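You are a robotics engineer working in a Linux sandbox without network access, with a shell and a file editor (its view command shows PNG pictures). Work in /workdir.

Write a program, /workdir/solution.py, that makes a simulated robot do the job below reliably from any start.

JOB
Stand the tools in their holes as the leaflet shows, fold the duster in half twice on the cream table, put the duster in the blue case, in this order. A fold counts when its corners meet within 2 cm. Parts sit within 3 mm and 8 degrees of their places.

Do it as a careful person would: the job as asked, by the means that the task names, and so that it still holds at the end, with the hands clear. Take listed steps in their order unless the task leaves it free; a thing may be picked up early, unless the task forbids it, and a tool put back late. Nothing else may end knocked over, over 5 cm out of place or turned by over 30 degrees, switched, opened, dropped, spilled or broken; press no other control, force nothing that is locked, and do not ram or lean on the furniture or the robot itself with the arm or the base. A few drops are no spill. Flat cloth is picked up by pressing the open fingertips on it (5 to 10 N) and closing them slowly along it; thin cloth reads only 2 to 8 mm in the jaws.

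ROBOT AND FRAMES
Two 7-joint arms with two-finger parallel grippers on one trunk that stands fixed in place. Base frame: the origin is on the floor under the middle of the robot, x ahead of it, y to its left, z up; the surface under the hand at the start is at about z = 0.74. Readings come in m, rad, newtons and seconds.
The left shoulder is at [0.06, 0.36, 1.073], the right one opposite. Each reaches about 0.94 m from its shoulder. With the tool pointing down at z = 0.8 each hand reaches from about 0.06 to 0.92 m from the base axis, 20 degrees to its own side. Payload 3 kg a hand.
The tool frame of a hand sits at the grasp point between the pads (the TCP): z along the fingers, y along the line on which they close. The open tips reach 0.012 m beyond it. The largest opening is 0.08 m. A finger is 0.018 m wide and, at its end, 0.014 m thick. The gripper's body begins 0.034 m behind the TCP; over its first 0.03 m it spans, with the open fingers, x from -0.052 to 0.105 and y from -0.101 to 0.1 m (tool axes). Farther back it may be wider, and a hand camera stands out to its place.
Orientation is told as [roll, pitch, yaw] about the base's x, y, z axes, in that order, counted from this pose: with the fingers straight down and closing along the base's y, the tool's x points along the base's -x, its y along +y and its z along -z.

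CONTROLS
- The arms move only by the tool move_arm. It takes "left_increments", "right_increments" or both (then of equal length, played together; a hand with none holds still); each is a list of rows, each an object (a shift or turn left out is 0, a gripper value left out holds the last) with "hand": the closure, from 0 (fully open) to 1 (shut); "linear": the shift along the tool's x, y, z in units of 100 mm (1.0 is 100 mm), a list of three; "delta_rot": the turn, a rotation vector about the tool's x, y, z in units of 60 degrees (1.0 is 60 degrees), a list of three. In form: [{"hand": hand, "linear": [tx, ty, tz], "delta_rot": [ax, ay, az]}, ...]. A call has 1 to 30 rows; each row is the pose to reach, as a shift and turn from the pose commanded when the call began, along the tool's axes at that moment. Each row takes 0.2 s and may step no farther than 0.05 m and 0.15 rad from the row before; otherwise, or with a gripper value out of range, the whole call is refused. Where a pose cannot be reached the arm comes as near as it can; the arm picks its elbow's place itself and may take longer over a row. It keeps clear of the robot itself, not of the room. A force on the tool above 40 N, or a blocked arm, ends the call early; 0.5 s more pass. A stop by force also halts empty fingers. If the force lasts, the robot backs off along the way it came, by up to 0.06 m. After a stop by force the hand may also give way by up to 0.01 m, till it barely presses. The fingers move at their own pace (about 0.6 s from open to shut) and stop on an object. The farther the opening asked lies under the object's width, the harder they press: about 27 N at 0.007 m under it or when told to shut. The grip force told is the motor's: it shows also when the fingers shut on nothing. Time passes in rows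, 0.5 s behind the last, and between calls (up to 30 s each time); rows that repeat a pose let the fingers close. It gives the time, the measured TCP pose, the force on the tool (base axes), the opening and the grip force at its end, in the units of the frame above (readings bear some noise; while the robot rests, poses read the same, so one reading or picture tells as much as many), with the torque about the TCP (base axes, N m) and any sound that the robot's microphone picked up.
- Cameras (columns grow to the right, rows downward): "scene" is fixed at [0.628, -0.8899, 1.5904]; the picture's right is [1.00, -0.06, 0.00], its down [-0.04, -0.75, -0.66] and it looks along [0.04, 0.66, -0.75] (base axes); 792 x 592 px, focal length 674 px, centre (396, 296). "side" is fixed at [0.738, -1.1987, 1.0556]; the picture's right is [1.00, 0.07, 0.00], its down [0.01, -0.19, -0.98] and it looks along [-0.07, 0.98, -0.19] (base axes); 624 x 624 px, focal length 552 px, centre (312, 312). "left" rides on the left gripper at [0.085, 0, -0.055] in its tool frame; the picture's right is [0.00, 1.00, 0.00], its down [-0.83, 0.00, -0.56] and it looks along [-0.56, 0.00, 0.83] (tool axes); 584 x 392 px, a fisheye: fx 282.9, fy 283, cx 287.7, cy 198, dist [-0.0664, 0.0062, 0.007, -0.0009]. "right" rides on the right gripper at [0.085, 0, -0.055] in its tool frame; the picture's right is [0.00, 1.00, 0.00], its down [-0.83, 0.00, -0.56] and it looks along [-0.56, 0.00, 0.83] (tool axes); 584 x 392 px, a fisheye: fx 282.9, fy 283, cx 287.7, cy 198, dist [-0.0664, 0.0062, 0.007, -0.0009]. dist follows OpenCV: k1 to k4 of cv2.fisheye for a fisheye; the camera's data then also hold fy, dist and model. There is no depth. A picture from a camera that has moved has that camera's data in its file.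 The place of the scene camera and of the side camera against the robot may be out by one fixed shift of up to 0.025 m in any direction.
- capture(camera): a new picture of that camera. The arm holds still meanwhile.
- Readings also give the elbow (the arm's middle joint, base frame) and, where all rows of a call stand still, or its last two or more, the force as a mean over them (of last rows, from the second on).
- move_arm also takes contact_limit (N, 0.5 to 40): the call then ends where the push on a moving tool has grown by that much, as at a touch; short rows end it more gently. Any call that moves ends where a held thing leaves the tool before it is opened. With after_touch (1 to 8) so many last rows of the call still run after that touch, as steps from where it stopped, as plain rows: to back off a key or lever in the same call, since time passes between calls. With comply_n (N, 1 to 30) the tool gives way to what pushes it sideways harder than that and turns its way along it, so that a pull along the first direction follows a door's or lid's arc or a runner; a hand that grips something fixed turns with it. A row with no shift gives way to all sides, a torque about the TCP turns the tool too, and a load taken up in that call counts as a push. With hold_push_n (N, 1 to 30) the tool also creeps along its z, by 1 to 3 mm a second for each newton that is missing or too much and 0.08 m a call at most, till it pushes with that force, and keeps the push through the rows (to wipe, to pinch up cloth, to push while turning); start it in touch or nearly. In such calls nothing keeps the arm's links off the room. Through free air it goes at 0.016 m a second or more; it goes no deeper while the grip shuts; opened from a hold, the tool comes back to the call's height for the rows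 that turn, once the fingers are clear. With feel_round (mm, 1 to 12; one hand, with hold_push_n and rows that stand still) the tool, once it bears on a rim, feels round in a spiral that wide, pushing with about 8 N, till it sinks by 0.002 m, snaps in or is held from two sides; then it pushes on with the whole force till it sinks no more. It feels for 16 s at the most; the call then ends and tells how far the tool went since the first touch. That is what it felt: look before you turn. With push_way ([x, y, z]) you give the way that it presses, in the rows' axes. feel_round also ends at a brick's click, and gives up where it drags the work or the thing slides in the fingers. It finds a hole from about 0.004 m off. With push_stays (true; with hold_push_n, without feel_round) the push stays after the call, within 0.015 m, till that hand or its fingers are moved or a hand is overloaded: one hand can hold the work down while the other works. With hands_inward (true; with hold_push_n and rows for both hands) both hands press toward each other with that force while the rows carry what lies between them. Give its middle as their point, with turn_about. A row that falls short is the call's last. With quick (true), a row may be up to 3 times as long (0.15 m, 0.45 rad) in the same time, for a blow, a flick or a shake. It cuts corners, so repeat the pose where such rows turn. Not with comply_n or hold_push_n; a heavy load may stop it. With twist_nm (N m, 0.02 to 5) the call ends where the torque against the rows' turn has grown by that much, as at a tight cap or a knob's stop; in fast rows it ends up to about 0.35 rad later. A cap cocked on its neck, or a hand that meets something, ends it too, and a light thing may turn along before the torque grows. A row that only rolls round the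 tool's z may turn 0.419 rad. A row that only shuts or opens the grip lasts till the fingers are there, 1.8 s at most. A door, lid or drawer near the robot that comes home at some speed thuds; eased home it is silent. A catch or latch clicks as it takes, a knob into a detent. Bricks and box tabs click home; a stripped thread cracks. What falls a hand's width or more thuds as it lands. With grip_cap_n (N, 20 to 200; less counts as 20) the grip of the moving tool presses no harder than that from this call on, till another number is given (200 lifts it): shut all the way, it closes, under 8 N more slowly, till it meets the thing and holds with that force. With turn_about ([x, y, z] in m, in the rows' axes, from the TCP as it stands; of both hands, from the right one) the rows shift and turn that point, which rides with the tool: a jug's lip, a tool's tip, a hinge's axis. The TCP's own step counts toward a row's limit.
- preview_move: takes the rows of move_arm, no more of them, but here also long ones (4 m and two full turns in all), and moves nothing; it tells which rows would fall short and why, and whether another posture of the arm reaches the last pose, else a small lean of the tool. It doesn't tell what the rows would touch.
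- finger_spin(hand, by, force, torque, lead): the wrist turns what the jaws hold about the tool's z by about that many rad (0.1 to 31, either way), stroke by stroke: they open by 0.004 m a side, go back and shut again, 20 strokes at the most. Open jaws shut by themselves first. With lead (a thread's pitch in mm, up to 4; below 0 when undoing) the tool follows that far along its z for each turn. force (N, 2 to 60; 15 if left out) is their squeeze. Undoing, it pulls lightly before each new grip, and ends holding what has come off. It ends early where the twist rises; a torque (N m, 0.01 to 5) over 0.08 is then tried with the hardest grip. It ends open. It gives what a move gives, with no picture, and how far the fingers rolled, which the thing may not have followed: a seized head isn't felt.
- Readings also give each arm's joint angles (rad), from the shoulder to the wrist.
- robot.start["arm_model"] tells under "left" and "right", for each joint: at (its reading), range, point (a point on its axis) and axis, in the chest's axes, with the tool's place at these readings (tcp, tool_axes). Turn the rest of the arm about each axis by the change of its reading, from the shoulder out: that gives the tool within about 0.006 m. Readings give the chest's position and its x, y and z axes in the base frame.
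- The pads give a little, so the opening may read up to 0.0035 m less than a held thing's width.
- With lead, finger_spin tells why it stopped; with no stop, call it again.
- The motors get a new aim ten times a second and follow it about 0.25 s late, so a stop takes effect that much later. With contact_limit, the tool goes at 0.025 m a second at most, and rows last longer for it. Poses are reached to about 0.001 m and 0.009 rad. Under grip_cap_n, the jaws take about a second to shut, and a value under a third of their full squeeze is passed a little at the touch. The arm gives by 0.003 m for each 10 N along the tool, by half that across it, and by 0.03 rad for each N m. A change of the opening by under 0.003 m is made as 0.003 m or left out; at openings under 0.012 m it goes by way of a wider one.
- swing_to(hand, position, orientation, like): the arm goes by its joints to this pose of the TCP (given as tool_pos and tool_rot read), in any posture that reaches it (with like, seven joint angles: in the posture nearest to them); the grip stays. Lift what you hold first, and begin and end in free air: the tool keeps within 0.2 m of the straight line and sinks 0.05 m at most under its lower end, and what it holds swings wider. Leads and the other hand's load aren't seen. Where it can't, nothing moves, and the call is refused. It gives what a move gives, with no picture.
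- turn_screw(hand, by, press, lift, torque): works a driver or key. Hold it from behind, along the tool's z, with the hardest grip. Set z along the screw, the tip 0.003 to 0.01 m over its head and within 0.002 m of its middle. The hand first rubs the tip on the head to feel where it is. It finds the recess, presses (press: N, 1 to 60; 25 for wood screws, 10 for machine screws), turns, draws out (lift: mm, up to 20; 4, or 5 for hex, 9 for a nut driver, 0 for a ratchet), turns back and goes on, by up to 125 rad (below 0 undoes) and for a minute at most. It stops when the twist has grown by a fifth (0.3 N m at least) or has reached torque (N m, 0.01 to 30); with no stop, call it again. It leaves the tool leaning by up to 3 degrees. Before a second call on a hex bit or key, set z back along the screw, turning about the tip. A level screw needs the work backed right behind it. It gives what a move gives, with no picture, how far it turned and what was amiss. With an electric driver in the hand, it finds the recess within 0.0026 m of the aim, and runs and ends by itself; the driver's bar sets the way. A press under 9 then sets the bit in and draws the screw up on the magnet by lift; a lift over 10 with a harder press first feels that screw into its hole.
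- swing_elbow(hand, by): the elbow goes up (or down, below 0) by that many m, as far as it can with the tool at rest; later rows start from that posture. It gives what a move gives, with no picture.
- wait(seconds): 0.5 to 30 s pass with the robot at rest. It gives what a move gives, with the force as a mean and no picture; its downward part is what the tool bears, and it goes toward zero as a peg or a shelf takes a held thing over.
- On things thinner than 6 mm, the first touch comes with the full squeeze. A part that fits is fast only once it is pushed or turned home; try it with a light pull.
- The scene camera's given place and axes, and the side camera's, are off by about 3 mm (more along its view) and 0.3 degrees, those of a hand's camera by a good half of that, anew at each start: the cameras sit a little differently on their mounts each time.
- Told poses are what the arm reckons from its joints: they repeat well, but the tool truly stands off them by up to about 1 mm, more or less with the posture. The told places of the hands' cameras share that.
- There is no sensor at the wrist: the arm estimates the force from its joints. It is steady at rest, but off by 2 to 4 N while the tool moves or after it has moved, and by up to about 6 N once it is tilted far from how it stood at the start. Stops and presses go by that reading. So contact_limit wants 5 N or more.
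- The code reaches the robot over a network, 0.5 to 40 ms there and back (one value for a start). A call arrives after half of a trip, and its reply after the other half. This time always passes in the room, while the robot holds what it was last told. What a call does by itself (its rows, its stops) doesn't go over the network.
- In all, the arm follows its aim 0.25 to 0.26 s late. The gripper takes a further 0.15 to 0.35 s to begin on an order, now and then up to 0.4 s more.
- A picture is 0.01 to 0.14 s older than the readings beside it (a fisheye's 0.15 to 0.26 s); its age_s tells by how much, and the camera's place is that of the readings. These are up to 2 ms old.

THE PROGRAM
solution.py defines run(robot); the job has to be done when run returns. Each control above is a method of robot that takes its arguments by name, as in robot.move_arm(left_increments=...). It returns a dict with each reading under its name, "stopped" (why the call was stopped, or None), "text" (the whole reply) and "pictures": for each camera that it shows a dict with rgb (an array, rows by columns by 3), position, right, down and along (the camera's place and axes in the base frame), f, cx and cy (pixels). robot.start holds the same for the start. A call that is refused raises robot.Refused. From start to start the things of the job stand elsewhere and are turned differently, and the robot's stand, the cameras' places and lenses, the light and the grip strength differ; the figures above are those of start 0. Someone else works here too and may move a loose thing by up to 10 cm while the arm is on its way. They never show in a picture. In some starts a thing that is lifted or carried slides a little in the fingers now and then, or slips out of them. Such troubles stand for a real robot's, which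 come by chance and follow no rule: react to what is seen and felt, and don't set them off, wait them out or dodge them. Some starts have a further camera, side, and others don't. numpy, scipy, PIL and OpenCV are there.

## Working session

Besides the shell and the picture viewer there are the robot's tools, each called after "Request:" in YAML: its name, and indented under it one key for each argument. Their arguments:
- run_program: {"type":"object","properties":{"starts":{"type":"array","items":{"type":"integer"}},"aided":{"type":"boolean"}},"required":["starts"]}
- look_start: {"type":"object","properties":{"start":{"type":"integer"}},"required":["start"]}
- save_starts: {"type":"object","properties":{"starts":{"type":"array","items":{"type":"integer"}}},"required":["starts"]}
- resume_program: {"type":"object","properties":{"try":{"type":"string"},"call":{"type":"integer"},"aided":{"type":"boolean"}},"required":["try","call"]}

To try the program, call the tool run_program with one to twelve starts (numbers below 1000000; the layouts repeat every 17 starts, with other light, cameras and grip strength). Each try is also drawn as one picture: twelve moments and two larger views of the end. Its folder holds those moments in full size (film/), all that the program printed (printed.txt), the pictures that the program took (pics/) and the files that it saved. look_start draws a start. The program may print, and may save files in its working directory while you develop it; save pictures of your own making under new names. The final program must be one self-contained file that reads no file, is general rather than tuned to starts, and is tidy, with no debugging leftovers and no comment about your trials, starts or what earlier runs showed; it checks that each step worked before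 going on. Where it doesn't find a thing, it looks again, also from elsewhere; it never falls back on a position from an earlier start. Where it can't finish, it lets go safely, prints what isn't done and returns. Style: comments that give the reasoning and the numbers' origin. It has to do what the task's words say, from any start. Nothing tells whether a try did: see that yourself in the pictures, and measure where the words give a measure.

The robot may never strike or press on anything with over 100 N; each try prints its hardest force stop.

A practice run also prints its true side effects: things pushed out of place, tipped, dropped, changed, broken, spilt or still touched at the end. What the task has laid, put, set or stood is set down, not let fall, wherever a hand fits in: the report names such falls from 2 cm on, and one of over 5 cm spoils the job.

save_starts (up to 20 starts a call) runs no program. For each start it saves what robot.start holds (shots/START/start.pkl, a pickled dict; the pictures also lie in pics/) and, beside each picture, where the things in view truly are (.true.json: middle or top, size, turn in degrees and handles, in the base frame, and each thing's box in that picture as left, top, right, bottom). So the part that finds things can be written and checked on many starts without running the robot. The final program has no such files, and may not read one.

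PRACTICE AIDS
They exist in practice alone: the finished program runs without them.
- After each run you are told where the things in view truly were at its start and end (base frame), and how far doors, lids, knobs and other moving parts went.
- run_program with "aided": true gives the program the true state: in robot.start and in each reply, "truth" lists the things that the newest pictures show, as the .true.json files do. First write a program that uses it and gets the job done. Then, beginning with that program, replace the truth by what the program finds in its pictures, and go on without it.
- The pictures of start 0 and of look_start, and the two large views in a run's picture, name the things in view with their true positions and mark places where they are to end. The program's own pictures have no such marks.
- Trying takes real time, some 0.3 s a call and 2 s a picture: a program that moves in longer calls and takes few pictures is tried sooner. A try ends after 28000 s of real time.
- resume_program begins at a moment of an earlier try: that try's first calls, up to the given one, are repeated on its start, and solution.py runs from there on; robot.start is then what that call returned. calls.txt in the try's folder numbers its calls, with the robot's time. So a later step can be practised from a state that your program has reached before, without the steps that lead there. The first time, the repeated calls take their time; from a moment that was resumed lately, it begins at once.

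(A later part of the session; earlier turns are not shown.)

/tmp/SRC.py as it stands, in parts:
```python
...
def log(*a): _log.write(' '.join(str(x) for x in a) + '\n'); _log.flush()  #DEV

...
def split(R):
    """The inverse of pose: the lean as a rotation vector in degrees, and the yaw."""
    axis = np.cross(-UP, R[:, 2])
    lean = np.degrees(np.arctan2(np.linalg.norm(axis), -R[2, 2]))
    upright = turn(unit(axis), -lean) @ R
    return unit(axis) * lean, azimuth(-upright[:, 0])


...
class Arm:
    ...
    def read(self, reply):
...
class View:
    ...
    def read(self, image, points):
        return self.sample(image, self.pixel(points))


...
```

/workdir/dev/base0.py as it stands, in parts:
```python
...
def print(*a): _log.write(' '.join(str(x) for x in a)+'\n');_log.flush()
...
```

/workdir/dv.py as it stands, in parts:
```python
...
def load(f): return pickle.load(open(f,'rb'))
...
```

```bash
cd /workdir; cat src/25_table.py src/30_things.py; cat dev/lib.py dev/state.py dev/m8.py; cat rs.py sm.sh lg.sh ed.py
```

```text
# ----------------------------------------------------------------------------
# The table
# ----------------------------------------------------------------------------

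class Table:
    """A frame at the table's corner nearest the robot, where both arms reach:
    u runs along the front edge (on the right arm's side), v along the near end."""

    def __init__(self, corner, yaw):
        self.corner, self.yaw = level(corner), yaw
        self.U, self.V = heading(yaw), heading(yaw + 90)

    def point(self, u, v, z=TABLE_Z):
        u, v = np.asarray(u, float)[..., None], np.asarray(v, float)[..., None]
        return self.corner + u * self.U + v * self.V + z * UP

    def uv(self, p):
        return (np.asarray(p, float)[..., :2] - self.corner[:2]) @ np.array([self.U[:2], self.V[:2]]).T

    def grid(self, u_range, v_range, step, z=TABLE_Z):
        return self.point(*np.meshgrid(np.arange(*u_range, step), np.arange(*v_range, step), indexing='ij'), z)


def largest_patch(mask):
    labels, count = ndimage.label(mask)
    return labels == 1 + np.argmax(np.bincount(labels.ravel())[1:]) if count else np.zeros_like(mask, bool)


def find_table(view):
    """The two edges that meet nearest the robot, roughly; None if they do not show."""
    places = Table([0, 0], 0).grid((0, 1.2), (-0.9, 0.6), 0.005)
    # The floor has much the same hue, but at most 0.7 of the brightness.
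    top = (view.read(view.colour('table'), places) > 0.8) & (view.read(view.features[2], places) > -0.3)
    top = ndimage.binary_opening(top)
    if top.sum() < 3000:
        return None
    bins, best = np.arange(-1.5, 1.5, 0.004), (0.0, None)
    for yaw in np.arange(-89.0, 0.0):
        # With the true yaw, the count of the top's points jumps at each of the edges.
        counts = [np.histogram(c, bins)[0].astype(float) for c in Table([0, 0], yaw).uv(places[top]).T]
        rises = [ndimage.gaussian_filter1d(c, 1.5, order=1) * (np.cumsum(c) < 0.08 * c.sum()) for c in counts]
        score = rises[0].max() * rises[1].max()
        if score > best[0]:
            best = score, Table(Table([0, 0], yaw).point(*(bins[r.argmax()] + 0.002 for r in rises)), yaw)
    return best[1]


def fit_table(views, table):
    """The same edges to a millimetre, where the top's colour ends; None if they do not show."""
    across, along = np.arange(-0.02, 0.02, 0.0005), np.arange(0.03, 0.5, 0.005)
    edges = [], []
    for view in views:
        shade = view.features[2] + 3 * np.minimum(view.features[0], 0)  # the floor is darker and greener
        for k, edge in enumerate(edges):
            places = table.point(*np.meshgrid(across, along)[::1 - 2 * k])
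            rise = ndimage.gaussian_filter1d(view.read(shade, places), 2, axis=1, order=1)
            peak = rise.argmax(1)
            inner = places[np.arange(len(peak)), np.minimum(peak + 10, len(across) - 1)]
            good = (view.read(view.colour('table'), inner) > 0.5) & (view.read(view.clear, places).min(1) > 0.9)
            edge.extend(places[np.arange(len(peak)), peak][good & (rise.max(1) > 0.015)])
    if min(len(edge) for edge in edges) < 12:
        return None

    def misfit(x):
        return np.concatenate([Table(x, x[2]).uv(edge)[:, k] for k, edge in enumerate(edges)]) * 1000

    x = optimize.least_squares(misfit, [*table.corner[:2], table.yaw], loss='cauchy', x_scale=[0.001, 0.001, 0.3]).x
    return Table(x, x[2]) if np.median(abs(misfit(x))) < 2 else None


class Leaflet:
    """A board 0.42 m wide that slants back by 27 degrees to a height of 0.265 m.
    x runs along its foot from the end near the robot, y back from that foot."""
    SLANT = np.radians(27)

    def __init__(self, corner, yaw):
        self.frame = Table(corner, yaw)

    def distance(self, points):
        x, y = np.moveaxis(self.frame.uv(points), -1, 0)
        z = points[..., 2] - TABLE_Z
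        return np.max([-x, x - 0.42, z * np.sin(self.SLANT) - y * np.cos(self.SLANT), z - 0.265], axis=0)


def find_leaflet(views, table):
    """By its white margin along the foot and up the near end; None if it does not show."""
    along, up = np.arange(0.02, 0.3, 0.03), np.arange(0.02, 0.2, 0.02)
    corners = table.grid((0.1, 0.5), (0.25, 0.55), 0.004, 0.0).reshape(-1, 1, 3)
    best = (0.6, None)
    for yaw in table.yaw + np.arange(-16, 17, 2):
        frame, score = Table([0, 0], yaw), 0
        for inward in (0.005, -0.005):
            x, height = np.r_[along, inward + 0 * up], np.r_[inward + 0 * along, up]
            points = corners + frame.point(x, height * np.tan(Leaflet.SLANT)) + height[:, None] * UP
            pixels = [view.pixel(points) for view in views]
            paper = sum(view.sample(view.colour('paper'), px) for view, px in zip(views, pixels))
            seen = sum(view.sample(view.clear, px) for view, px in zip(views, pixels))
            score = score + np.sign(inward) * (paper / np.maximum(seen, 1)).mean(1)
        if score.max() > best[0]:
            best = score.max(), Leaflet(corners[score.argmax(), 0], yaw)
    log('leaflet', best[0], best[1] and (table.uv(best[1].frame.corner), best[1].frame.yaw))  #DEV
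    return best[1]


# ----------------------------------------------------------------------------
# The case and the tools
# ----------------------------------------------------------------------------

# The case, measured in pictures: x runs along its foam strip from the widest
# hole to the narrowest, y from the plain end wall towards the strip.
CASE_HALF = (0.096, 0.120)
RIM_Z, FLOOR_Z = TABLE_Z + 0.026, TABLE_Z + 0.004
STRIP_FROM = 0.069
INSIDE_Y = -0.023                               # middle of the free floor
HOLE_Y, HOLE_FLOOR_Z = 0.093, TABLE_Z + 0.006
HOLE_X = np.array([-0.0757, -0.0386, -0.0054, 0.0247, 0.0518, 0.0778])
HOLE_RADIUS = np.array([0.0124, 0.0104, 0.0082, 0.0068, 0.0054, 0.0038])


class Case:
    def __init__(self, x, y, yaw):
        self.centre, self.yaw = np.array([x, y, 0.0]), yaw

    def point(self, x, y, z=RIM_Z):
        x, y = np.asarray(x, float)[..., None], np.asarray(y, float)[..., None]
        return self.centre + x * heading(self.yaw) + y * heading(self.yaw + 90) + z * UP

    def holes(self):
        return self.point(HOLE_X, HOLE_Y)

    def seat(self, tool):
        """The foot of the tool when it stands in its hole."""
        return self.point(HOLE_X[tool.hole], HOLE_Y, HOLE_FLOOR_Z)

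    def standing(self):
        return [(tool, self.seat(tool)) for tool in TOOLS]


def find_case(view, places, yaws):
    """The case among the places (a grid, rows by columns by 3) and yaws, and its score
    from 0 to 1: blue rim and floor, a dark strip, and nothing of these round it."""
    x, y = (m.ravel() for m in np.meshgrid(np.arange(-0.108, 0.109, 0.008), np.arange(-0.132, 0.133, 0.008)))
    outside = (abs(x) > CASE_HALF[0]) | (abs(y) > CASE_HALF[1])
    strip = ~outside & (y > STRIP_FROM)
    floor = ~outside & ~strip
    blue, foam, duster = (view.read(view.colour(c), at(places[0, 0], RIM_Z) + places - places[0, 0])
                          for c in ('blue', 'foam', 'yellow'))
    steps = np.array([places[1, 0] - places[0, 0], places[0, 1] - places[0, 0]])[:, :2]
    half = int(0.175 / np.linalg.norm(steps[0])) + 1
    best = (-9.0, None)
    for yaw in yaws:
        cells = np.round(Case(0, 0, yaw).point(x, y)[:, :2] @ np.linalg.inv(steps)).astype(int) + half
        score = 0
        for image, part, weight in ((blue + 0.7 * duster, floor, 0.5), (foam, strip, 0.5), (blue + foam, outside, -0.5)):
            kernel = np.zeros((2 * half + 1,) * 2, np.float32)
            np.add.at(kernel, tuple(cells[part].T), weight / part.sum())
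            score = score + cv2.filter2D(image, -1, kernel, borderType=cv2.BORDER_CONSTANT)
        k = np.unravel_index(score.argmax(), score.shape)
        if score[k] > best[0]:
            best = float(score[k]), Case(*places[k][:2], yaw)
    return best[::-1]


def fit_case(view, case):
    """The case's place to a millimetre, by its outer edge in a view from over its middle."""
    along = np.linspace(-0.85, 0.85, 30)
    sides = [(along * CASE_HALF[0], s * CASE_HALF[1] + 0 * along, 0, s) for s in (-1, 1)]
    sides += [(s * CASE_HALF[0] + 0 * along, along * CASE_HALF[1], s, 0) for s in (-1, 1)]
    part = np.maximum(view.colour('blue'), view.colour('foam'))
    blueness = cv2.GaussianBlur(np.clip(view.features[1] - view.features[0], 0, 0.5), (0, 0), 0.7)

    def contrast(x, image, width):
        c = Case(*x)
        return np.array([np.mean(view.read(image, c.point(px - width * nx, py - width * ny))
                                 - view.read(image, c.point(px + width * nx, py + width * ny)))
                         for px, py, nx, ny in sides])

    x = np.array([*case.centre[:2], case.yaw])
    for image, widths in ((part, (0.003, 0.008, 0.016)), (blueness, (0.001, 0.002))):
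        start = x + np.vstack([np.zeros(3), np.diag([widths[1], widths[1], 300 * widths[1]])])
        x = optimize.minimize(lambda x: -sum(contrast(x, image, w).sum() for w in widths), x, method='Nelder-Mead',
                              options={'initial_simplex': start, 'xatol': 0.0002, 'fatol': 0.001}).x
    return Case(*x), float(np.sort(contrast(x, part, 0.004))[1:].mean())


def ring(count):
    a = np.arange(count) * 2 * np.pi / count
    return np.stack([np.cos(a), np.sin(a), 0 * a], -1)


def square_grid(half, step):
    steps = np.arange(-round(half / step), round(half / step) + 1) * step
    return np.stack(np.meshgrid(steps, steps, [0.0]), -1).reshape(-1, 3)


def find_holes(view, case, which, reach=0.008):
    """Middles of the empty holes that show within reach of their places on case.
    They are searched for as a row, so that none is taken for its neighbour."""
    shade = cv2.GaussianBlur(np.log(view.rgb.mean(-1) + 6), (0, 0), 0.6)
    outward, shifts = ring(32), square_grid(reach, 0.0007)

    def darkness(middles, radius):
        rim = middles[..., None, :]
        step = (view.read(shade, rim + outward * (radius + 0.001))
                - view.read(shade, rim + outward * (radius - 0.001)))
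        return np.clip(step, -0.25, 0.25).mean(-1)      # a hole is 0.3 to 1 darker in ln

    middle, best = case.holes()[which].mean(0), (-1.0, None)
    for twist in (0, -1.5, 1.5, -3, 3):
        holes = middle + (case.holes() - middle) @ turn(UP, twist).T
        score = sum(darkness(holes[k] + shifts, HOLE_RADIUS[k]) for k in which)
        if score.max() > best[0]:
            best = score.max(), holes + shifts[score.argmax()]
    found = {}
    for k in which:
        near = best[1][k] + square_grid(0.0015, 0.0003)
        score = darkness(near, HOLE_RADIUS[k])
        if score.max() < 0.17:
            continue
        # The steepest rise along each spoke lies on the rim; a circle is fitted to these.
        spoke = HOLE_RADIUS[k] + np.arange(-0.002, 0.002, 0.0001)
        guess = near[score > score.max() - 0.01].mean(0)
        profile = view.read(shade, guess + outward[:, None] * spoke[:, None])
        rim = spoke[ndimage.gaussian_filter1d(profile, 3, axis=1, order=1).argmax(1)]
        fit = optimize.least_squares(lambda c: (outward[:, :2] @ c[:2] + c[2] - rim) * 1000,
                                     [0, 0, HOLE_RADIUS[k]], loss='cauchy', f_scale=0.2).x
        found[k] = guess + level(fit)
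    return found


def calibrate(sightings, case):
    """The hand camera's mounting error and the case's place, from the holes as
    seen with the hand turned different ways: sightings are (view, holes found)."""
    seen = [(view, list(holes), view.pixel(list(holes.values()))) for view, holes in sightings]

    def misfit(x):
        holes, out = Case(*x[6:]).holes(), [x[:3] / 0.002, x[3:6] / 0.003]  # spreads from the task
        for view, which, pixels in seen:
            view.correct(x[:6])
            out.append((view.pixel(holes[which]) - pixels).ravel() / 0.4)
        return np.concatenate(out)

    x = optimize.least_squares(misfit, [0] * 6 + [*case.centre[:2], case.yaw],
                               x_scale=[0.001] * 8 + [0.3], loss='soft_l1').x
    log('mount', np.round(x[:3] * 1000, 1), np.round(np.degrees(x[3:6]), 2), 'rms %.2f' % np.std(misfit(x)[6:] * .4), [len(s[1]) for s in seen])  #DEV
    return x[:6], Case(*x[6:])


class Tool:
    """A turned part. bands: (colour, height, radius, height, radius) in mm from the foot.
    grips: heights of the TCP over the foot (mm) at which the pads lie on straight sides."""

    def __init__(self, name, hole, grips, bands):
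        self.name, self.hole, self.grips = name, hole, np.array(grips) / 1000
        self.height = bands[-1][3] / 1000
        self.z = np.arange(0.00025, self.height, 0.0005)
        band = np.searchsorted([b[3] / 1000 for b in bands], self.z)
        self.r = np.array([np.interp(z * 1000, bands[k][1::2], bands[k][2::2]) / 1000
                           for z, k in zip(self.z, band)])
        self.colour = np.array([bands[k][0] for k in band])
        self.opening = 2 * self.r.max() + 0.012     # 6 mm of play a side while the fingers pass it

    def width_at(self, rise):
        """What the pads meet: they reach from 12 mm below the TCP to 5 mm above it."""
        return 2 * self.r[(self.z > rise - TIP) & (self.z < rise + 0.005)].max(initial=0.0)


# In the leaflet's order, which fills the holes from the widest to the narrowest.
# The shapes are measured in close pictures.
TOOLS = [
    Tool('oiler', 0, (45, 48), [('yellow', 0, 11.5, 44, 11.5), ('yellow', 44, 11.5, 49.5, 5.5),
                                ('red', 49.5, 5.5, 57, 5.5), ('red', 57, 5.5, 76, 1)]),
    Tool('drill chuck', 1, (27, 31, 35, 40, 45), [('dark', 0, 9.4, 23, 9.4), ('steel', 23, 9.6, 41.5, 9.6),
                                                  ('dark', 41.5, 9.3, 52, 3)]),
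    Tool('brass arbor', 2, (27, 31, 35, 40, 45), [('brass', 0, 7.5, 41, 7.5), ('brass', 41, 3.5, 54, 3.5)]),
    Tool('chip brush', 3, (51, 56, 61), [('wood', 0, 6, 52, 6), ('steel', 52, 6.2, 64, 6.2),
                                         ('dark', 64, 5.7, 82, 7.2)]),
    Tool('marking crayon', 4, (40, 45, 50, 56), [('green', 0, 4.7, 60, 4.7), ('green', 60, 4.7, 70, 1.5)]),
    Tool('tommy bar', 5, (35, 39, 58), [('steel', 0, 3.2, 49, 3.2), ('red', 49, 5.5, 55, 7),
                                        ('red', 55, 7, 61, 7), ('red', 61, 7, 64, 4.5)]),
]
BLOCK_Z, BLOCK_FLOOR_Z = TABLE_Z + 0.018, TABLE_Z + 0.006   # the wooden block: top, floor of its holes


def cross_section(view, points, axes):
    """At points on a tool's axis: the unit vectors towards the camera and sideways, both
    square to the axis, and the tangent of the angle between the axis and the line of sight."""
    sight = view.position - points
    along = (sight * axes).sum(-1, keepdims=True)
    toward = sight - along * axes
    distance = np.linalg.norm(toward, axis=-1, keepdims=True) + 1e-9
    return toward / distance, np.cross(toward / distance, axes), (distance / (abs(along) + 1e-9))[..., 0]


def likeness(views, tool, feet, axes=UP, every=0.004, margin=0.004, lowest=0.024):
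    """For each of the feet (n by 3), from 0 to 1, how well the views show the tool there:
    its bands' colours down its middle, and others beside it. The lowest part is left
    out, since it may stand in a hole."""
    picks = np.searchsorted(tool.z, np.arange(tool.height - 0.002, lowest, -every))[::-1]
    z, r, colours = tool.z[picks], tool.r[picks], tool.colour[picks]
    # A band shows only in a view so slanting that nothing above it overhangs it.
    overhang = np.array([np.max((tool.r[k:] - tool.r[k]) / (tool.z[k:] - tool.z[k] + 1e-4)) for k in picks])
    # Steel mirrors what is round it and wood looks like the block, so they count for little.
    weight = np.where(np.isin(colours, ('steel', 'wood')), 0.15, 1.0)
    total, seen = np.zeros(len(feet)), np.zeros(len(feet))
    for view in views:
        toward, aside, slant = cross_section(view, feet + tool.height / 2 * axes, axes)
        for k in range(len(picks)):
            middle, fits = feet + z[k] * axes, view.colour(colours[k])
            front = view.pixel(middle + 0.8 * r[k] * toward)
            beside = [view.read(fits, middle + s * (tool.r.max() + margin) * aside) for s in (-1, 1)]
            w = weight[k] * view.sample(view.clear, front) * (slant > overhang[k])
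            total += w * view.sample(fits, front) * (1 - 0.5 * sum(beside) * weight[k])
            seen += w
    # A place that hardly shows in the views is not to score well on a few pixels.
    return total / np.maximum(seen, 0.6 * len(views) * weight.sum())


def outline_fit(views, tool, feet, axes=UP, lowest=0.014):
    """For each of the feet, how sharply the colour changes across the tool's two sides."""
    picks = np.arange(np.searchsorted(tool.z, lowest), len(tool.z), 3)
    middles = feet[:, None] + tool.z[picks, None] * np.reshape(axes, (-1, 1, 3))
    total = np.zeros(len(feet))
    for view in views:
        aside = cross_section(view, feet + tool.height / 2 * axes, axes)[1][:, None]
        for side in (-aside, aside):
            inner, outer = (view.pixel(middles + (tool.r[picks, None] + d) * side) for d in (-0.0008, 0.0008))
            change = np.linalg.norm(view.sample(view.ln, inner) - view.sample(view.ln, outer), axis=-1)
            total += (np.minimum(change, 0.8) * view.sample(view.clear, outer)).mean(1)
    return total / (2 * len(views))


def shows_seated(view, tool, seat):
    """From 0 to 1, how well the part just over the strip, where every tool is light
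    against the dark foam, shows the tool's colour."""
    picks = np.flatnonzero((tool.z > 0.027) & (tool.z < 0.039))
    middles = seat + square_grid(0.003, 0.001)[:, None] + tool.z[picks, None] * UP
    front = middles + 0.8 * tool.r[picks, None] * cross_section(view, middles, UP)[0]
    return float(view.read(view.colour(tool.colour[picks[0]]), front).mean(1).max())


def pin_down(views, tool, near):
    """The foot of the tool that stands near that place, from close views of two sides."""
    def best(feet):
        return feet[(outline_fit(views, tool, feet) + 0.5 * likeness(views, tool, feet, UP, 0.002, 0.002)).argmax()]

    foot = best(at(near, TABLE_Z + 0.003) + square_grid(0.015, 0.001))
    around = at(foot, BLOCK_Z) + (tool.r[0] + 0.005) * ring(24)
    in_block = sum(view.read(view.colour('block') - view.colour('table'), around).sum() for view in views) > 0
    return best(at(foot, BLOCK_FLOOR_Z if in_block else TABLE_Z) + square_grid(0.003, 0.00025))


def find_tools(views, tools, places, ruled_out):
    """{tool: foot} for those of the tools that stand on one of the places (n by 3), but not
    at a (tool, place) of ruled_out. The surest is placed first and keeps the others off."""
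    feet = places * [1, 1, 0] + (TABLE_Z + 0.003) * UP
    scores = {tool: likeness(views, tool, feet) for tool in tools}
    for tool, place in ruled_out:
        if tool in scores:
            scores[tool][np.linalg.norm((feet - place)[:, :2], axis=1) < 0.012] *= 0.7
    found = {}
    while scores:
        tool = max(scores, key=lambda t: scores[t].max())
        score = scores.pop(tool)
        log('  coarse', tool.name, feet[score.argmax()], '%.2f' % score.max(), 'next %.2f' % score[np.linalg.norm(feet - feet[score.argmax()], axis=1) > .02].max())  #DEV
        if score.max() < 0.4:
            break
        found[tool] = feet[score.argmax()]
        for other in scores.values():
            other[np.linalg.norm(feet - found[tool], axis=1) < 0.018] = 0
    return found
def corners(D):
    C=np.array(TRUTH['duster']['own_corners']);return np.c_[D.table.uv(C),C[:,2]-TABLE_Z]
def result(D,tag,o=None):
    C=corners(D)*1000;d=np.linalg.norm(C[:,None]-C,axis=2);k=np.lexsort((C[:,2],C[:,0]>C[:,0].mean())) if d.max()>150 else np.argsort(C[:,2])
    box=''
    if o is not None: m,s=o.box();box='box %s %s fill %.2f'%(np.round(m*1000),np.round(s*1000),o.area/s.prod())
    dd=np.sort(d[np.triu_indices(4,1)]).round();xy=np.linalg.norm(C[:,None,:2]-C[:,:2],axis=2).max()
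    log('RESULT',tag,'p%d'%dev_note.n,'t %.0f'%D.right.time,np.round(C[k]).astype(int).tolist(),box,'pairs %s'%dd[:2] if d.max()>150 else 'max %.0f xy %.0f'%(dd[-1],xy))
def side(D,u,v,tag,yaw=90):
    try: D.bench.look(D.table.point(u,v,0.82),D.table.yaw+yaw,25);result(D,tag)
    except Setback as e: log('side',e)
def close(D,o,way,tag,z):
    c=o.tip((way,-way))
    for k,(du,dv,yaw) in enumerate(((0,0,90),(0.07,0,90+90*way),(0.05,0.05,90+45*way if way>0 else -45))):
        try: D.bench.look(D.table.point(c[0]+way*du,c[1]-way*dv,z),D.table.yaw+yaw);result(D,'close%s%d'%(tag,k))
        except Setback as e: log('close',e)

STATE=None
def mark(b,tag,home=None):
    c=lambda x:x and [float(x.centre[0]),float(x.centre[1]),float(x.yaw)]
    t=lambda x:[float(x.corner[0]),float(x.corner[1]),float(x.yaw)]
    b.right.wait(0.5)
    log('STATE',tag,repr(dict(time=float(b.right.time),table=t(b.table),leaflet=b.leaflet and t(b.leaflet.frame),case=c(b.case),home=c(home),mount=b.mount['right'].round(5).tolist(),
        tint={k:None if v is None else [float(x) for x in v] for k,v in b.tint.items()})))
def start(robot):
    b=Bench(robot)
    if STATE:
        S=min(STATE,key=lambda s:abs(s['time']-robot.start['time']));b.table=Table(S['table'][:2],S['table'][2]);b.leaflet=S['leaflet'] and Leaflet(S['leaflet'][:2],S['leaflet'][2]);b.case=Case(*S['case'])
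        b.mount['right']=np.array(S['mount']);b.tint={k:None if v is None else np.array(v,np.float32) for k,v in S['tint'].items()}
        D=DusterStep(b)
        if S['home']: D.home=Case(*S['home'])
        return b,D,S['tag']
    v=b.survey();b.find_case(v);b.calibrate();ToolStep(b).run();D=DusterStep(b);mark(b,'tools',D.home);return b,D,'tools'
def run(robot):
    b,D,tag=start(robot)
    if tag=='tools': D.make_room();mark(b,'room',D.home)
    n=int(b.case.centre[0]*1e5)%2;folds=0
    while b.right.time<1300:
        V['mid']=(0.05,0.068)[(n+folds)%2]
        try:
            log('ROUND %.0f'%b.right.time)
            o=D.find(0.17,0.19)
            if o.area>0.75*SIDE**2: mark(b,'flat',D.home)
            if not D.take_middle(o): D.spread(o);continue
            D.fold_once();mark(b,'fold1',D.home)
            o=D.look(0.13,0.16,1.02);result(D,'fold1',o);folds+=1
            if folds<2: continue
            if not o.measures(SIDE,SIDE/2): continue
            D.fold_again(o);mark(b,'fold2',D.home)
            o=D.look(0.07,0.16,0.98,0.748);result(D,'fold2',o)
            if not o.measures(SIDE/2,SIDE/2): continue
            close(D,o,1,'T',0.86);D.put_away(o);mark(b,'case',D.home)
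            o=D.look(*D.table.uv(b.case.point(0,INSIDE_Y)),1.0,0.752);result(D,'case',o)
            close(D,o,-1,'C',0.89)
            return
        except Setback as e:
            log('SETBACK',e)
            if 'not found' in str(e): return
            try: D.recover()
            except Setback as e: log('SETBACK2',e)
"""rs.py MAIN TAG TRY[:time]...: builds solution.py to resume with the last STATE TAG of each TRY before that time"""
import sys,re,os
main,tag=sys.argv[1:3];states=[]
for a in sys.argv[3:]:
    tr,*t=a.split(':');S=[eval(l.split(' ',2)[2]) for l in open(f'runs/{tr}/log.txt') if l.startswith(f'STATE {tag} ')]
    S=[s for s in S if not t or s['time']<float(t[0])+1][-1];S['tag']=tag;S['time']=float(t[0]) if t else S['time'];states.append(S)
    print(tr,[l[:30].strip() for l in open(f'runs/{tr}/calls.txt') if any(abs(float(x)-S['time'])<0.06 for x in re.findall(r'\d+\.\d+',l[:40]))])
os.system(f'./build.sh "dev/lib.py {main}"');s=open('solution.py').read().replace('STATE=None','STATE='+repr(states));open('solution.py','w').write(s)
#!/bin/bash
# sm.sh RUN START...: one line per round
r=$1; shift; for s in "$@"; do echo "== $s"; ./lg.sh $r $s 330 | grep -E 'ROUND|SETBACK|RESULT|^edge|look area|scoop2' | grep -v -E 'RESULT (far|near|close)' | sed -E 's/RESULT (\w+) (p[0-9]+) t [0-9]+ \[\[.*\]\] /\1 \2 /; s/box \[[^]]*\] //; s/\[\[.*//; s/\[[0-9]+ (p[0-9]+)\] look area/\1/; s/\[[0-9]+ p[0-9]+\] scoop2 \S+/roll/; s/edge \[.*\] /e /; s/SETBACK the/!/; s/ROUND/@/; s/(hand|arm) does not hold the duster/lost/; s/\. / /g; s/\.\]/]/g' | tr '\n' ' ' | tr '@' '\n' | sed 's/  */ /g' | uniq -f2 | head -${N:-30}; echo; done
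#!/bin/bash
# lg.sh RUN START [width]: the log after the tools
awk '/^STATE tools/{f=1;next} f||!h' h=$(grep -c '^STATE tools' runs/$1_start$2/log.txt) runs/$1_start$2/log.txt | grep -v -E '^STATE|^case fit' | sed -E 's/ +/ /g; s/stopped in row [0-9]+ \([a-z]+ hand\): //; s/; the commanded.*//; s/time: [0-9.]+$//; /^(left|right)_/d' | cut -c1-${3:-200}
def sub(f,a,b):
    f='/workdir/'+f;s=open(f).read();assert s.count(a)==1,(f,a,s.count(a));open(f,'w').write(s.replace(a,b))
def between(f,a,b,new):
    """replace from the start of a up to (not including) b; b None = end of file"""
    f='/workdir/'+f;s=open(f).read();assert s.count(a)==1,(f,a,s.count(a));i=s.index(a);j=len(s) if b is None else s.index(b,i+1);open(f,'w').write(s[:i]+new+s[j:])
```

```bash
cd /workdir; ls runs | sed 's/_start.*//' | uniq | tail -20; ls dev; cat dev/m18.py dev/m19.py dev/m20.py; cat v2.sh
```

```text
051
052
053
054
055
056
057
058
059
060
061
062
063
064
065
066
067
068
069
070
base0.py
base1.py
c1.py
d1.py
e1.py
e2.py
e3.py
e4.py
e5.py
e6.py
lib.py
m1.py
m10.py
m11.py
m12.py
m13.py
m14.py
m15.py
m16.py
m17.py
m18.py
m19.py
m2.py
m20.py
m3.py
m4.py
m5.py
m6.py
m7.py
m8.py
m9.py
old70.py
old70b.py
old70c.py
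old70d.py
old70e.py
state.py
def fold2(D,outline):
    arm,b=D.right,D.bench;u,v=outline.front_corner(-1);g=V['g']
    D.scoop(v+g);bite=0.003-u-V.get('db',0.004)
    arm.go(D.tips_at(-0.01,v+g,0.775,-20),step=0.015);pull=-0.141
    for _ in range(3):
        arm.go(D.tips_at(pull,v+g,V['zpull'],V['pull_roll']),D.tips_at(-0.04,v+g,0.81,15),D.tips_at(0.015,v+g,0.825,15),step=0.015)
        end,sd=Outline(b.view(arm),D.table,CLOTH_Z+0.002).front_corner(1);log('far end',end,sd,pull,u)
        too_far=end-0.130
        if too_far<0.004: break
        pull-=too_far
    T=lambda du,dv,z,roll,yaw=0,w=None,rows=1:D.tips_at(end-0.011-bite+du/1000,sd+g+dv/1000,0.74+z/1000,roll,w,rows,90+yaw)
    for k,part in enumerate(V['land2']):
        arm.go(*(T(*s) for s in part),step=V.get('step',0.01));b.view(arm);result(D,'part%d'%k)
    S=lambda du,dv,z,rows=1:D.tips_at(end+du/1000,sd+0.002+dv/1000,0.74+z/1000,0,0.0,rows,90)
    for k,part in enumerate(V.get('iron',())):
        arm.attempt(*(S(*s) for s in part),step=0.008);f=arm.force[2];arm.go(to(arm.p+0.03*UP,rows=2));b.view(arm);result(D,'iron%d F %.0f'%(k,f))
    arm.go(to(at(arm.p,0.87),D.axes(90),MAX_OPENING),step=0.025)
def run(robot):
    V.update(VAR);b,D,tag=start(robot);log('VAR',VAR)
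    o=D.look(0.13,0.18,1.02);fold2(D,o)
    o=D.look(0.07,0.18,0.98,0.748);result(D,'fold2',o)
    if V.get('tow'):
        V['film']=1;D.put_away(o);o=D.look(*D.table.uv(b.case.point(0,INSIDE_Y)),1.0,0.752);result(D,'case',o)
def put(D,outline):
    arm,table,bench=D.right,D.table,D.bench
    inside=table.uv(bench.case.point(0,INSIDE_Y))
    v=np.median(outline.points[outline.points[:,0]<0.03,1])+V['sv']
    T=lambda u,z,roll,w=None,rows=1:D.tips_at(u,v,z,roll,w,rows,-90)
    bench.travel(arm,*T(-0.05,0.81,-35,0.05)[:3]);r=V.get('r',-65)
    arm.go(T(-0.045,0.742,r),T(-0.002,0.742,r,None,5),T(-0.002,0.742,r,0.015,6),T(-0.002,0.742,r,0.0,3));D.dev('scoop',v)
    arm.go(T(-0.01,0.77,-30),step=0.01)
    pivot,course,goals=table.uv(arm.p)+(0.09,0),180.0,[];end=V.get('end',0.048)
    while pivot[0]+0.09<inside[0]+end or course>45:
        steer=np.clip(azimuth((0.08,inside[1]-pivot[1]))-course,-7,7);course+=steer
        pivot+=heading(course)[:2]*(0.004 if abs(steer)==7 else 0.012)
        u,v=pivot+0.09*heading(course)[:2]
        z=np.interp(u-inside[0],*V['prof']);roll=np.interp(u-inside[0],V['prof'][0],V.get('rolls',(15,)*len(V['prof'][0])))
        goals.append((u-inside[0],course,to(table.point(u,v,z),D.axes(course+90,0,roll))))
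    cuts=[next(i for i,g in enumerate(goals) if g[1]<100)]+[next(i for i,g in enumerate(goals) if g[1]<45 and g[0]>x) for x in (-0.2,-0.11,-0.06,-0.01)]+[len(goals)]
    for a,b in zip([0]+cuts,cuts):
        arm.go(*(g[2] for g in goals[a:b]));bench.view(arm);result(D,'tow %.3f %.0f'%goals[b-1][:2])
    arm.attempt(to(opening=0.024,rows=4),to(arm.p+0.01*table.U+0.015*UP,rows=2),to(at(arm.p+0.01*table.U,TRAVEL_Z),opening=MAX_OPENING))
def run(robot):
    V.update(VAR);b,D,tag=start(robot);log('VAR',VAR)
    o=D.look(0.07,0.18,0.98,0.748);result(D,'fold2',o)
    put(D,o);o=D.look(*D.table.uv(b.case.point(0,INSIDE_Y)),1.0,0.752);result(D,'case',o)
def run(robot):
    b,D,tag=start(robot);arm=D.right
    def see(tag):
        b.look(D.table.point(0.13,0.04,0.85),D.table.yaw+90,10);result(D,tag)
    S=lambda u,v,z,rows=1:D.tips_at(u,v,z,0,0.0,rows,90)
    see('start')
    for F,secs in ((8,5),(8,30),(25,30)):
        b.travel(arm,*S(0.10,0.124,0.79)[:3]);arm.attempt(S(0.10,0.124,0.753,6),S(0.127,0.122,0.752),step=0.008)
        arm.attempt(to(rows=12),hold_push_n=F,push_stays=True);log('z',arm.p[2]-TIP,arm.force);arm.wait(secs);b.view(arm);result(D,'pressed')
        arm.attempt(to(arm.p+0.03*UP,rows=4));see('after %d N %d s'%(F,secs))
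    arm.wait(30);see('rest')
#!/bin/bash
cd /workdir; python rs.py ${2:-dev/m18.py} room 044_start89:767 >/dev/null; echo "VAR=$1" >> solution.py
```

```bash
cd /workdir; ls runs/069_start110 | head -20; ls runs/069_start110/pics | head -3; cat > trk.py <<'E'
"""trk.py RUN...: corners by layer through fold1, fold2, case (last attempt of each start)"""
import sys,glob,re,pickle,numpy as np
for r in sys.argv[1:]:
  for d in sorted(glob.glob(f'runs/{r}_start*')):
    L=open(d+'/log.txt').read().split('\n')
    S=[eval(l.split(' ',2)[2]) for l in L if l.startswith('STATE ')]
    if not S: continue
    c=np.array(S[-1]['table'][:2]);a=np.radians(S[-1]['table'][2]);M=np.array([[np.cos(a),np.sin(a)],[-np.sin(a),np.cos(a)]])
    def C(n):
        T=pickle.load(open(d+'/p%03d.pkl'%n,'rb'))[1].get('duster')
        if T is None: return None
        X=np.array(T['own_corners']);return np.c_[(X[:,:2]-c)@M.T,X[:,2]-0.74]*1000
    R=[(l.split()[1],int(l.split()[2][1:])) for l in L if re.match(r'RESULT (fold1|fold2|case|landed|groom\w*) ',l)]
    k=[i for i,x in enumerate(R) if x[0]=='fold1']
    if not k or not any(x[0]=='case' for x in R): continue
    R=R[k[-1]:];X=C(R[0][1]);o=np.argsort(X[:,0]);near,far=o[:2],o[2:]
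    near=near[np.argsort(X[near,2])];far=far[np.argsort(X[far,2])];order=[far[0],far[1],near[1],near[0]]
    f=lambda v:'(%3.0f %3.0f %2.0f)'%tuple(v)
    X=X[order];print(d[5:],'fold1 2-1',f(X[1]-X[0]),'3-4',f(X[2]-X[3]))
    for tag,n in R[1:]:
        X=C(n)
        if X is None: continue
        X=X[order];s=-1 if tag in('case',) or tag.startswith('groomC') else 1;Y=X.copy();Y[:,:2]=s*(X[:,:2]-X[0,:2])*[1,-1]
        D=lambda Z:np.linalg.norm(Z[:,None]-Z,axis=2).max()
        best=min(D(Y[:,:2]+np.outer([0,0,1,1],[a,0])) for a in range(-30,31));b2=min(D(Y[:,:2]+np.outer([0,0,1,1],[a,b])) for a in range(-30,31,2) for b in range(-20,21,2))
        print('   %-7s'%tag,*map(f,Y),'xy %2.0f 3d %2.0f | best u %2.0f uv %2.0f'%(D(Y[:,:2]),D(Y),best,b2))
E
python trk.py 068 069
```

```text
068_start102 fold1 2-1 (  9  -4  4) 3-4 (  1   2  3)
   landed  (  0  -0 12) (  8   3 19) ( 17   3 25) ( 12   4 25) xy 17 3d 22 | best u  9 uv  9
   fold2   (  0  -0  6) ( -1   1  7) (  6   2 11) (  3   3 12) xy  8 3d  9 | best u  4 uv  4
   case    ( -0   0  7) ( -1   1  9) (  4   6 13) (  1   6 14) xy  7 3d  9 | best u  6 uv  2
068_start103 fold1 2-1 (-13  -4 12) 3-4 (-13  13  7)
   landed  (  0  -0  1) (-13   2 12) ( -4 -11  6) (-23  -6 22) xy 24 3d 32 | best u 20 uv 20
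   fold2   (  0  -0  1) (-13   2 11) ( -4 -11  6) (-22  -6 22) xy 23 3d 31 | best u 19 uv 19
   case    ( -0   0  6) (-16   3 16) (-15  -9 13) (-33  -4 26) xy 33 3d 38 | best u 19 uv 18
068_start104 fold1 2-1 ( -7  -3  1) 3-4 ( -8  -1 10)
   landed  (  0  -0  1) ( -6   3  2) (  1   2  3) (-21  -1 19) xy 21 3d 27 | best u 21 uv 21
   fold2   (  0  -0  1) ( -6   3  2) (  1   2  3) (-19   1 20) xy 20 3d 27 | best u 20 uv 20
   case    ( -0   0  5) ( -1   3  6) ( -1   5  7) (-28   6 23) xy 28 3d 34 | best u 27 uv 27
068_start107 fold1 2-1 ( -1  13  5) 3-4 (  5  -5  1)
   landed  (  0  -0  1) (  1 -12  4) ( -4   3  3) ( -5   1  7) xy 16 3d 16 | best u 15 uv 12
   fold2   (  0  -0  1) (  1 -12  5) ( -4   3  3) ( -4   1  7) xy 16 3d 16 | best u 15 uv 12
   case    ( -0   0  6) (  6 -13 11) (-10   4  7) (-11   1 11) xy 24 3d 24 | best u 18 uv 15
068_start108 fold1 2-1 ( -5  -4  7) 3-4 ( -5   1  3)
   landed  (  0  -0  1) ( -6   2  8) (  1  -4  9) (-11   1 16) xy 13 3d 19 | best u 13 uv 13
   fold2   (  0  -0  1) ( -6   2  7) (  1  -4  9) (-11   2 15) xy 13 3d 18 | best u 13 uv 13
   case    ( -0   0  8) ( -5   2 13) (-17   6 15) (-23   9 20) xy 25 3d 28 | best u 10 uv  7
068_start110 fold1 2-1 (  2  -2  1) 3-4 (  5   4  2)
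   landed  (  0  -0  1) (  1   1  2) (  2  -4 18) ( -1  -4 20) xy  5 3d 19 | best u  5 uv  3
   fold2   (  0  -0  1) (  1   2  2) (  2  -2 16) (  0  -3 17) xy  5 3d 16 | best u  5 uv  3
   case    ( -0   0  5) (  1   4  7) ( -0   1 18) ( -5   4 20) xy  6 3d 16 | best u  5 uv  5
068_start115 fold1 2-1 (  1  -4  2) 3-4 (  4  -1  2)
   landed  (  0  -0  1) (  5   1  3) (  6   5  5) (  3   1  6) xy  8 3d  9 | best u  6 uv  5
   fold2   (  0  -0  1) (  5   1  3) (  6   5  5) (  4   2  6) xy  8 3d  9 | best u  6 uv  5
   case    ( -0   0  5) (  5   2  7) (  2   9  8) ( -0   7 10) xy  9 3d 10 | best u  9 uv  5
068_start118 fold1 2-1 (  1  -1  8) 3-4 (  0   1  0)
   landed  (  0  -0  1) (  1  -1  7) ( -1  -5 10) ( -6  -2 12) xy  7 3d 13 | best u  6 uv  6
   fold2   (  0  -0  1) (  1   1  5) ( -1  -4  9) ( -6  -1 10) xy  7 3d 11 | best u  5 uv  5
   case    ( -0   0  5) (  1   1 22) (-14  -1 14) (-18   2 14) xy 18 3d 20 | best u  5 uv  5
069_start109 fold1 2-1 ( -1  -3  3) 3-4 ( -4  -3  2)
   landed  (  0  -0  1) ( -8   7  3) ( 13   3  8) ( -4  -2 19) xy 22 3d 23 | best u 18 uv 18
   fold2   (  0  -0  1) ( -8   8  2) ( 13   3  5) ( -3   1 15) xy 22 3d 22 | best u 16 uv 16
   case    ( -0   0  5) ( -9   8  7) (  9   5  8) ( -9   4 20) xy 19 3d 22 | best u 18 uv 18
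069_start111 fold1 2-1 (-19   1 15) 3-4 (-16  -6 12)
   landed  (  0  -0  1) (-23  -4 11) ( -3   3 18) (-27  -6 23) xy 27 3d 35 | best u 25 uv 25
   fold2   (  0  -0  1) (-23  -3  9) ( -2   5 10) (-21   1 18) xy 23 3d 27 | best u 23 uv 23
   case    ( -0   0  5) (-21  -1 14) ( -6   7 13) (-27   7 25) xy 28 3d 34 | best u 23 uv 22
069_start112 fold1 2-1 ( -6  -4  9) 3-4 ( -6  -1  7)
   landed  (  0  -0  1) (-10   7  8) ( 23   0  9) (  0  -0 20) xy 33 3d 33 | best u 23 uv 23
   fold2   (  0  -0  1) (-10   7  6) ( 23   1  7) (  1   0 18) xy 34 3d 34 | best u 22 uv 22
   case    ( -0   0  5) ( -8   8  8) ( 18  -1 13) ( -4   4 21) xy 28 3d 28 | best u 22 uv 22
069_start113 fold1 2-1 (  2  -4  3) 3-4 (  6   1 21)
   landed  (  0  -0  1) (  7  -1  3) (  6   0  6) ( -3   3 22) xy 11 3d 22 | best u  9 uv  9
   fold2   (  0  -0  1) (  7  -1  3) (  6   0  4) ( -1   5 17) xy 10 3d 17 | best u  9 uv  8
   case    ( -0   0  5) (  1   1  8) ( -6   2  9) (-23  11 22) xy 26 3d 30 | best u 19 uv 19
069_start114 fold1 2-1 (  0  -1  2) 3-4 ( -1  -1 12)
   landed  (  0  -0  1) (  1  -1  2) ( 18  -4  2) (  2   2 22) xy 18 3d 26 | best u 17 uv 17
   fold2   (  0  -0  1) (  1   1  2) ( 18  -2  1) (  4   4 17) xy 18 3d 22 | best u 15 uv 15
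   case    ( -0   0  5) ( -1   0  7) (  5  -2  8) (-11   4 21) xy 17 3d 21 | best u 17 uv 17
069_start119 fold1 2-1 ( -4  -5  5) 3-4 ( -6  -4  3)
   landed  (  0  -0  2) (-22  13  2) ( 13   6 14) (-13   7  9) xy 36 3d 38 | best u 26 uv 26
   fold2   (  0  -0  2) (-22  13  2) ( 15   6 11) (-13   7  8) xy 37 3d 39 | best u 28 uv 28
   case    ( -0   0  5) (-21  14  5) (  9   9 14) (-22  18  6) xy 32 3d 33 | best u 32 uv 32
069_start120 fold1 2-1 (  6  -4  7) 3-4 (  4   1 14)
   landed  (  0  -0  6) ( -1   6  6) ( 10  -6  2) (  3  -7 28) xy 16 3d 27 | best u 13 uv  7
   fold2   (  0  -0  5) ( -1   4  6) ( 10  -3  2) (  7  -3 17) xy 13 3d 16 | best u  7 uv  4
   case    ( -0   0 11) ( -2   5 11) (  3   1 12) ( -6   4 24) xy  9 3d 15 | best u  9 uv  9
069_start121 fold1 2-1 ( -5   5  1) 3-4 ( -1 -11  9)
   landed  (  0  -0  1) ( -8  -1  2) ( 13  -2 10) ( -6 -13 21) xy 23 3d 25 | best u 23 uv 23
   fold2   (  0  -0  1) ( -7  -0  2) ( 13  -2  6) (  1  -8 17) xy 21 3d 21 | best u 14 uv 14
   case    ( -0   0  9) (-11   1  7) (  5  -1 13) (-15  -8 24) xy 21 3d 24 | best u 21 uv 21ls: cannot access 'runs/069_start110': No such file or directory
ls: cannot access 'runs/069_start110/pics': No such file or directory
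```

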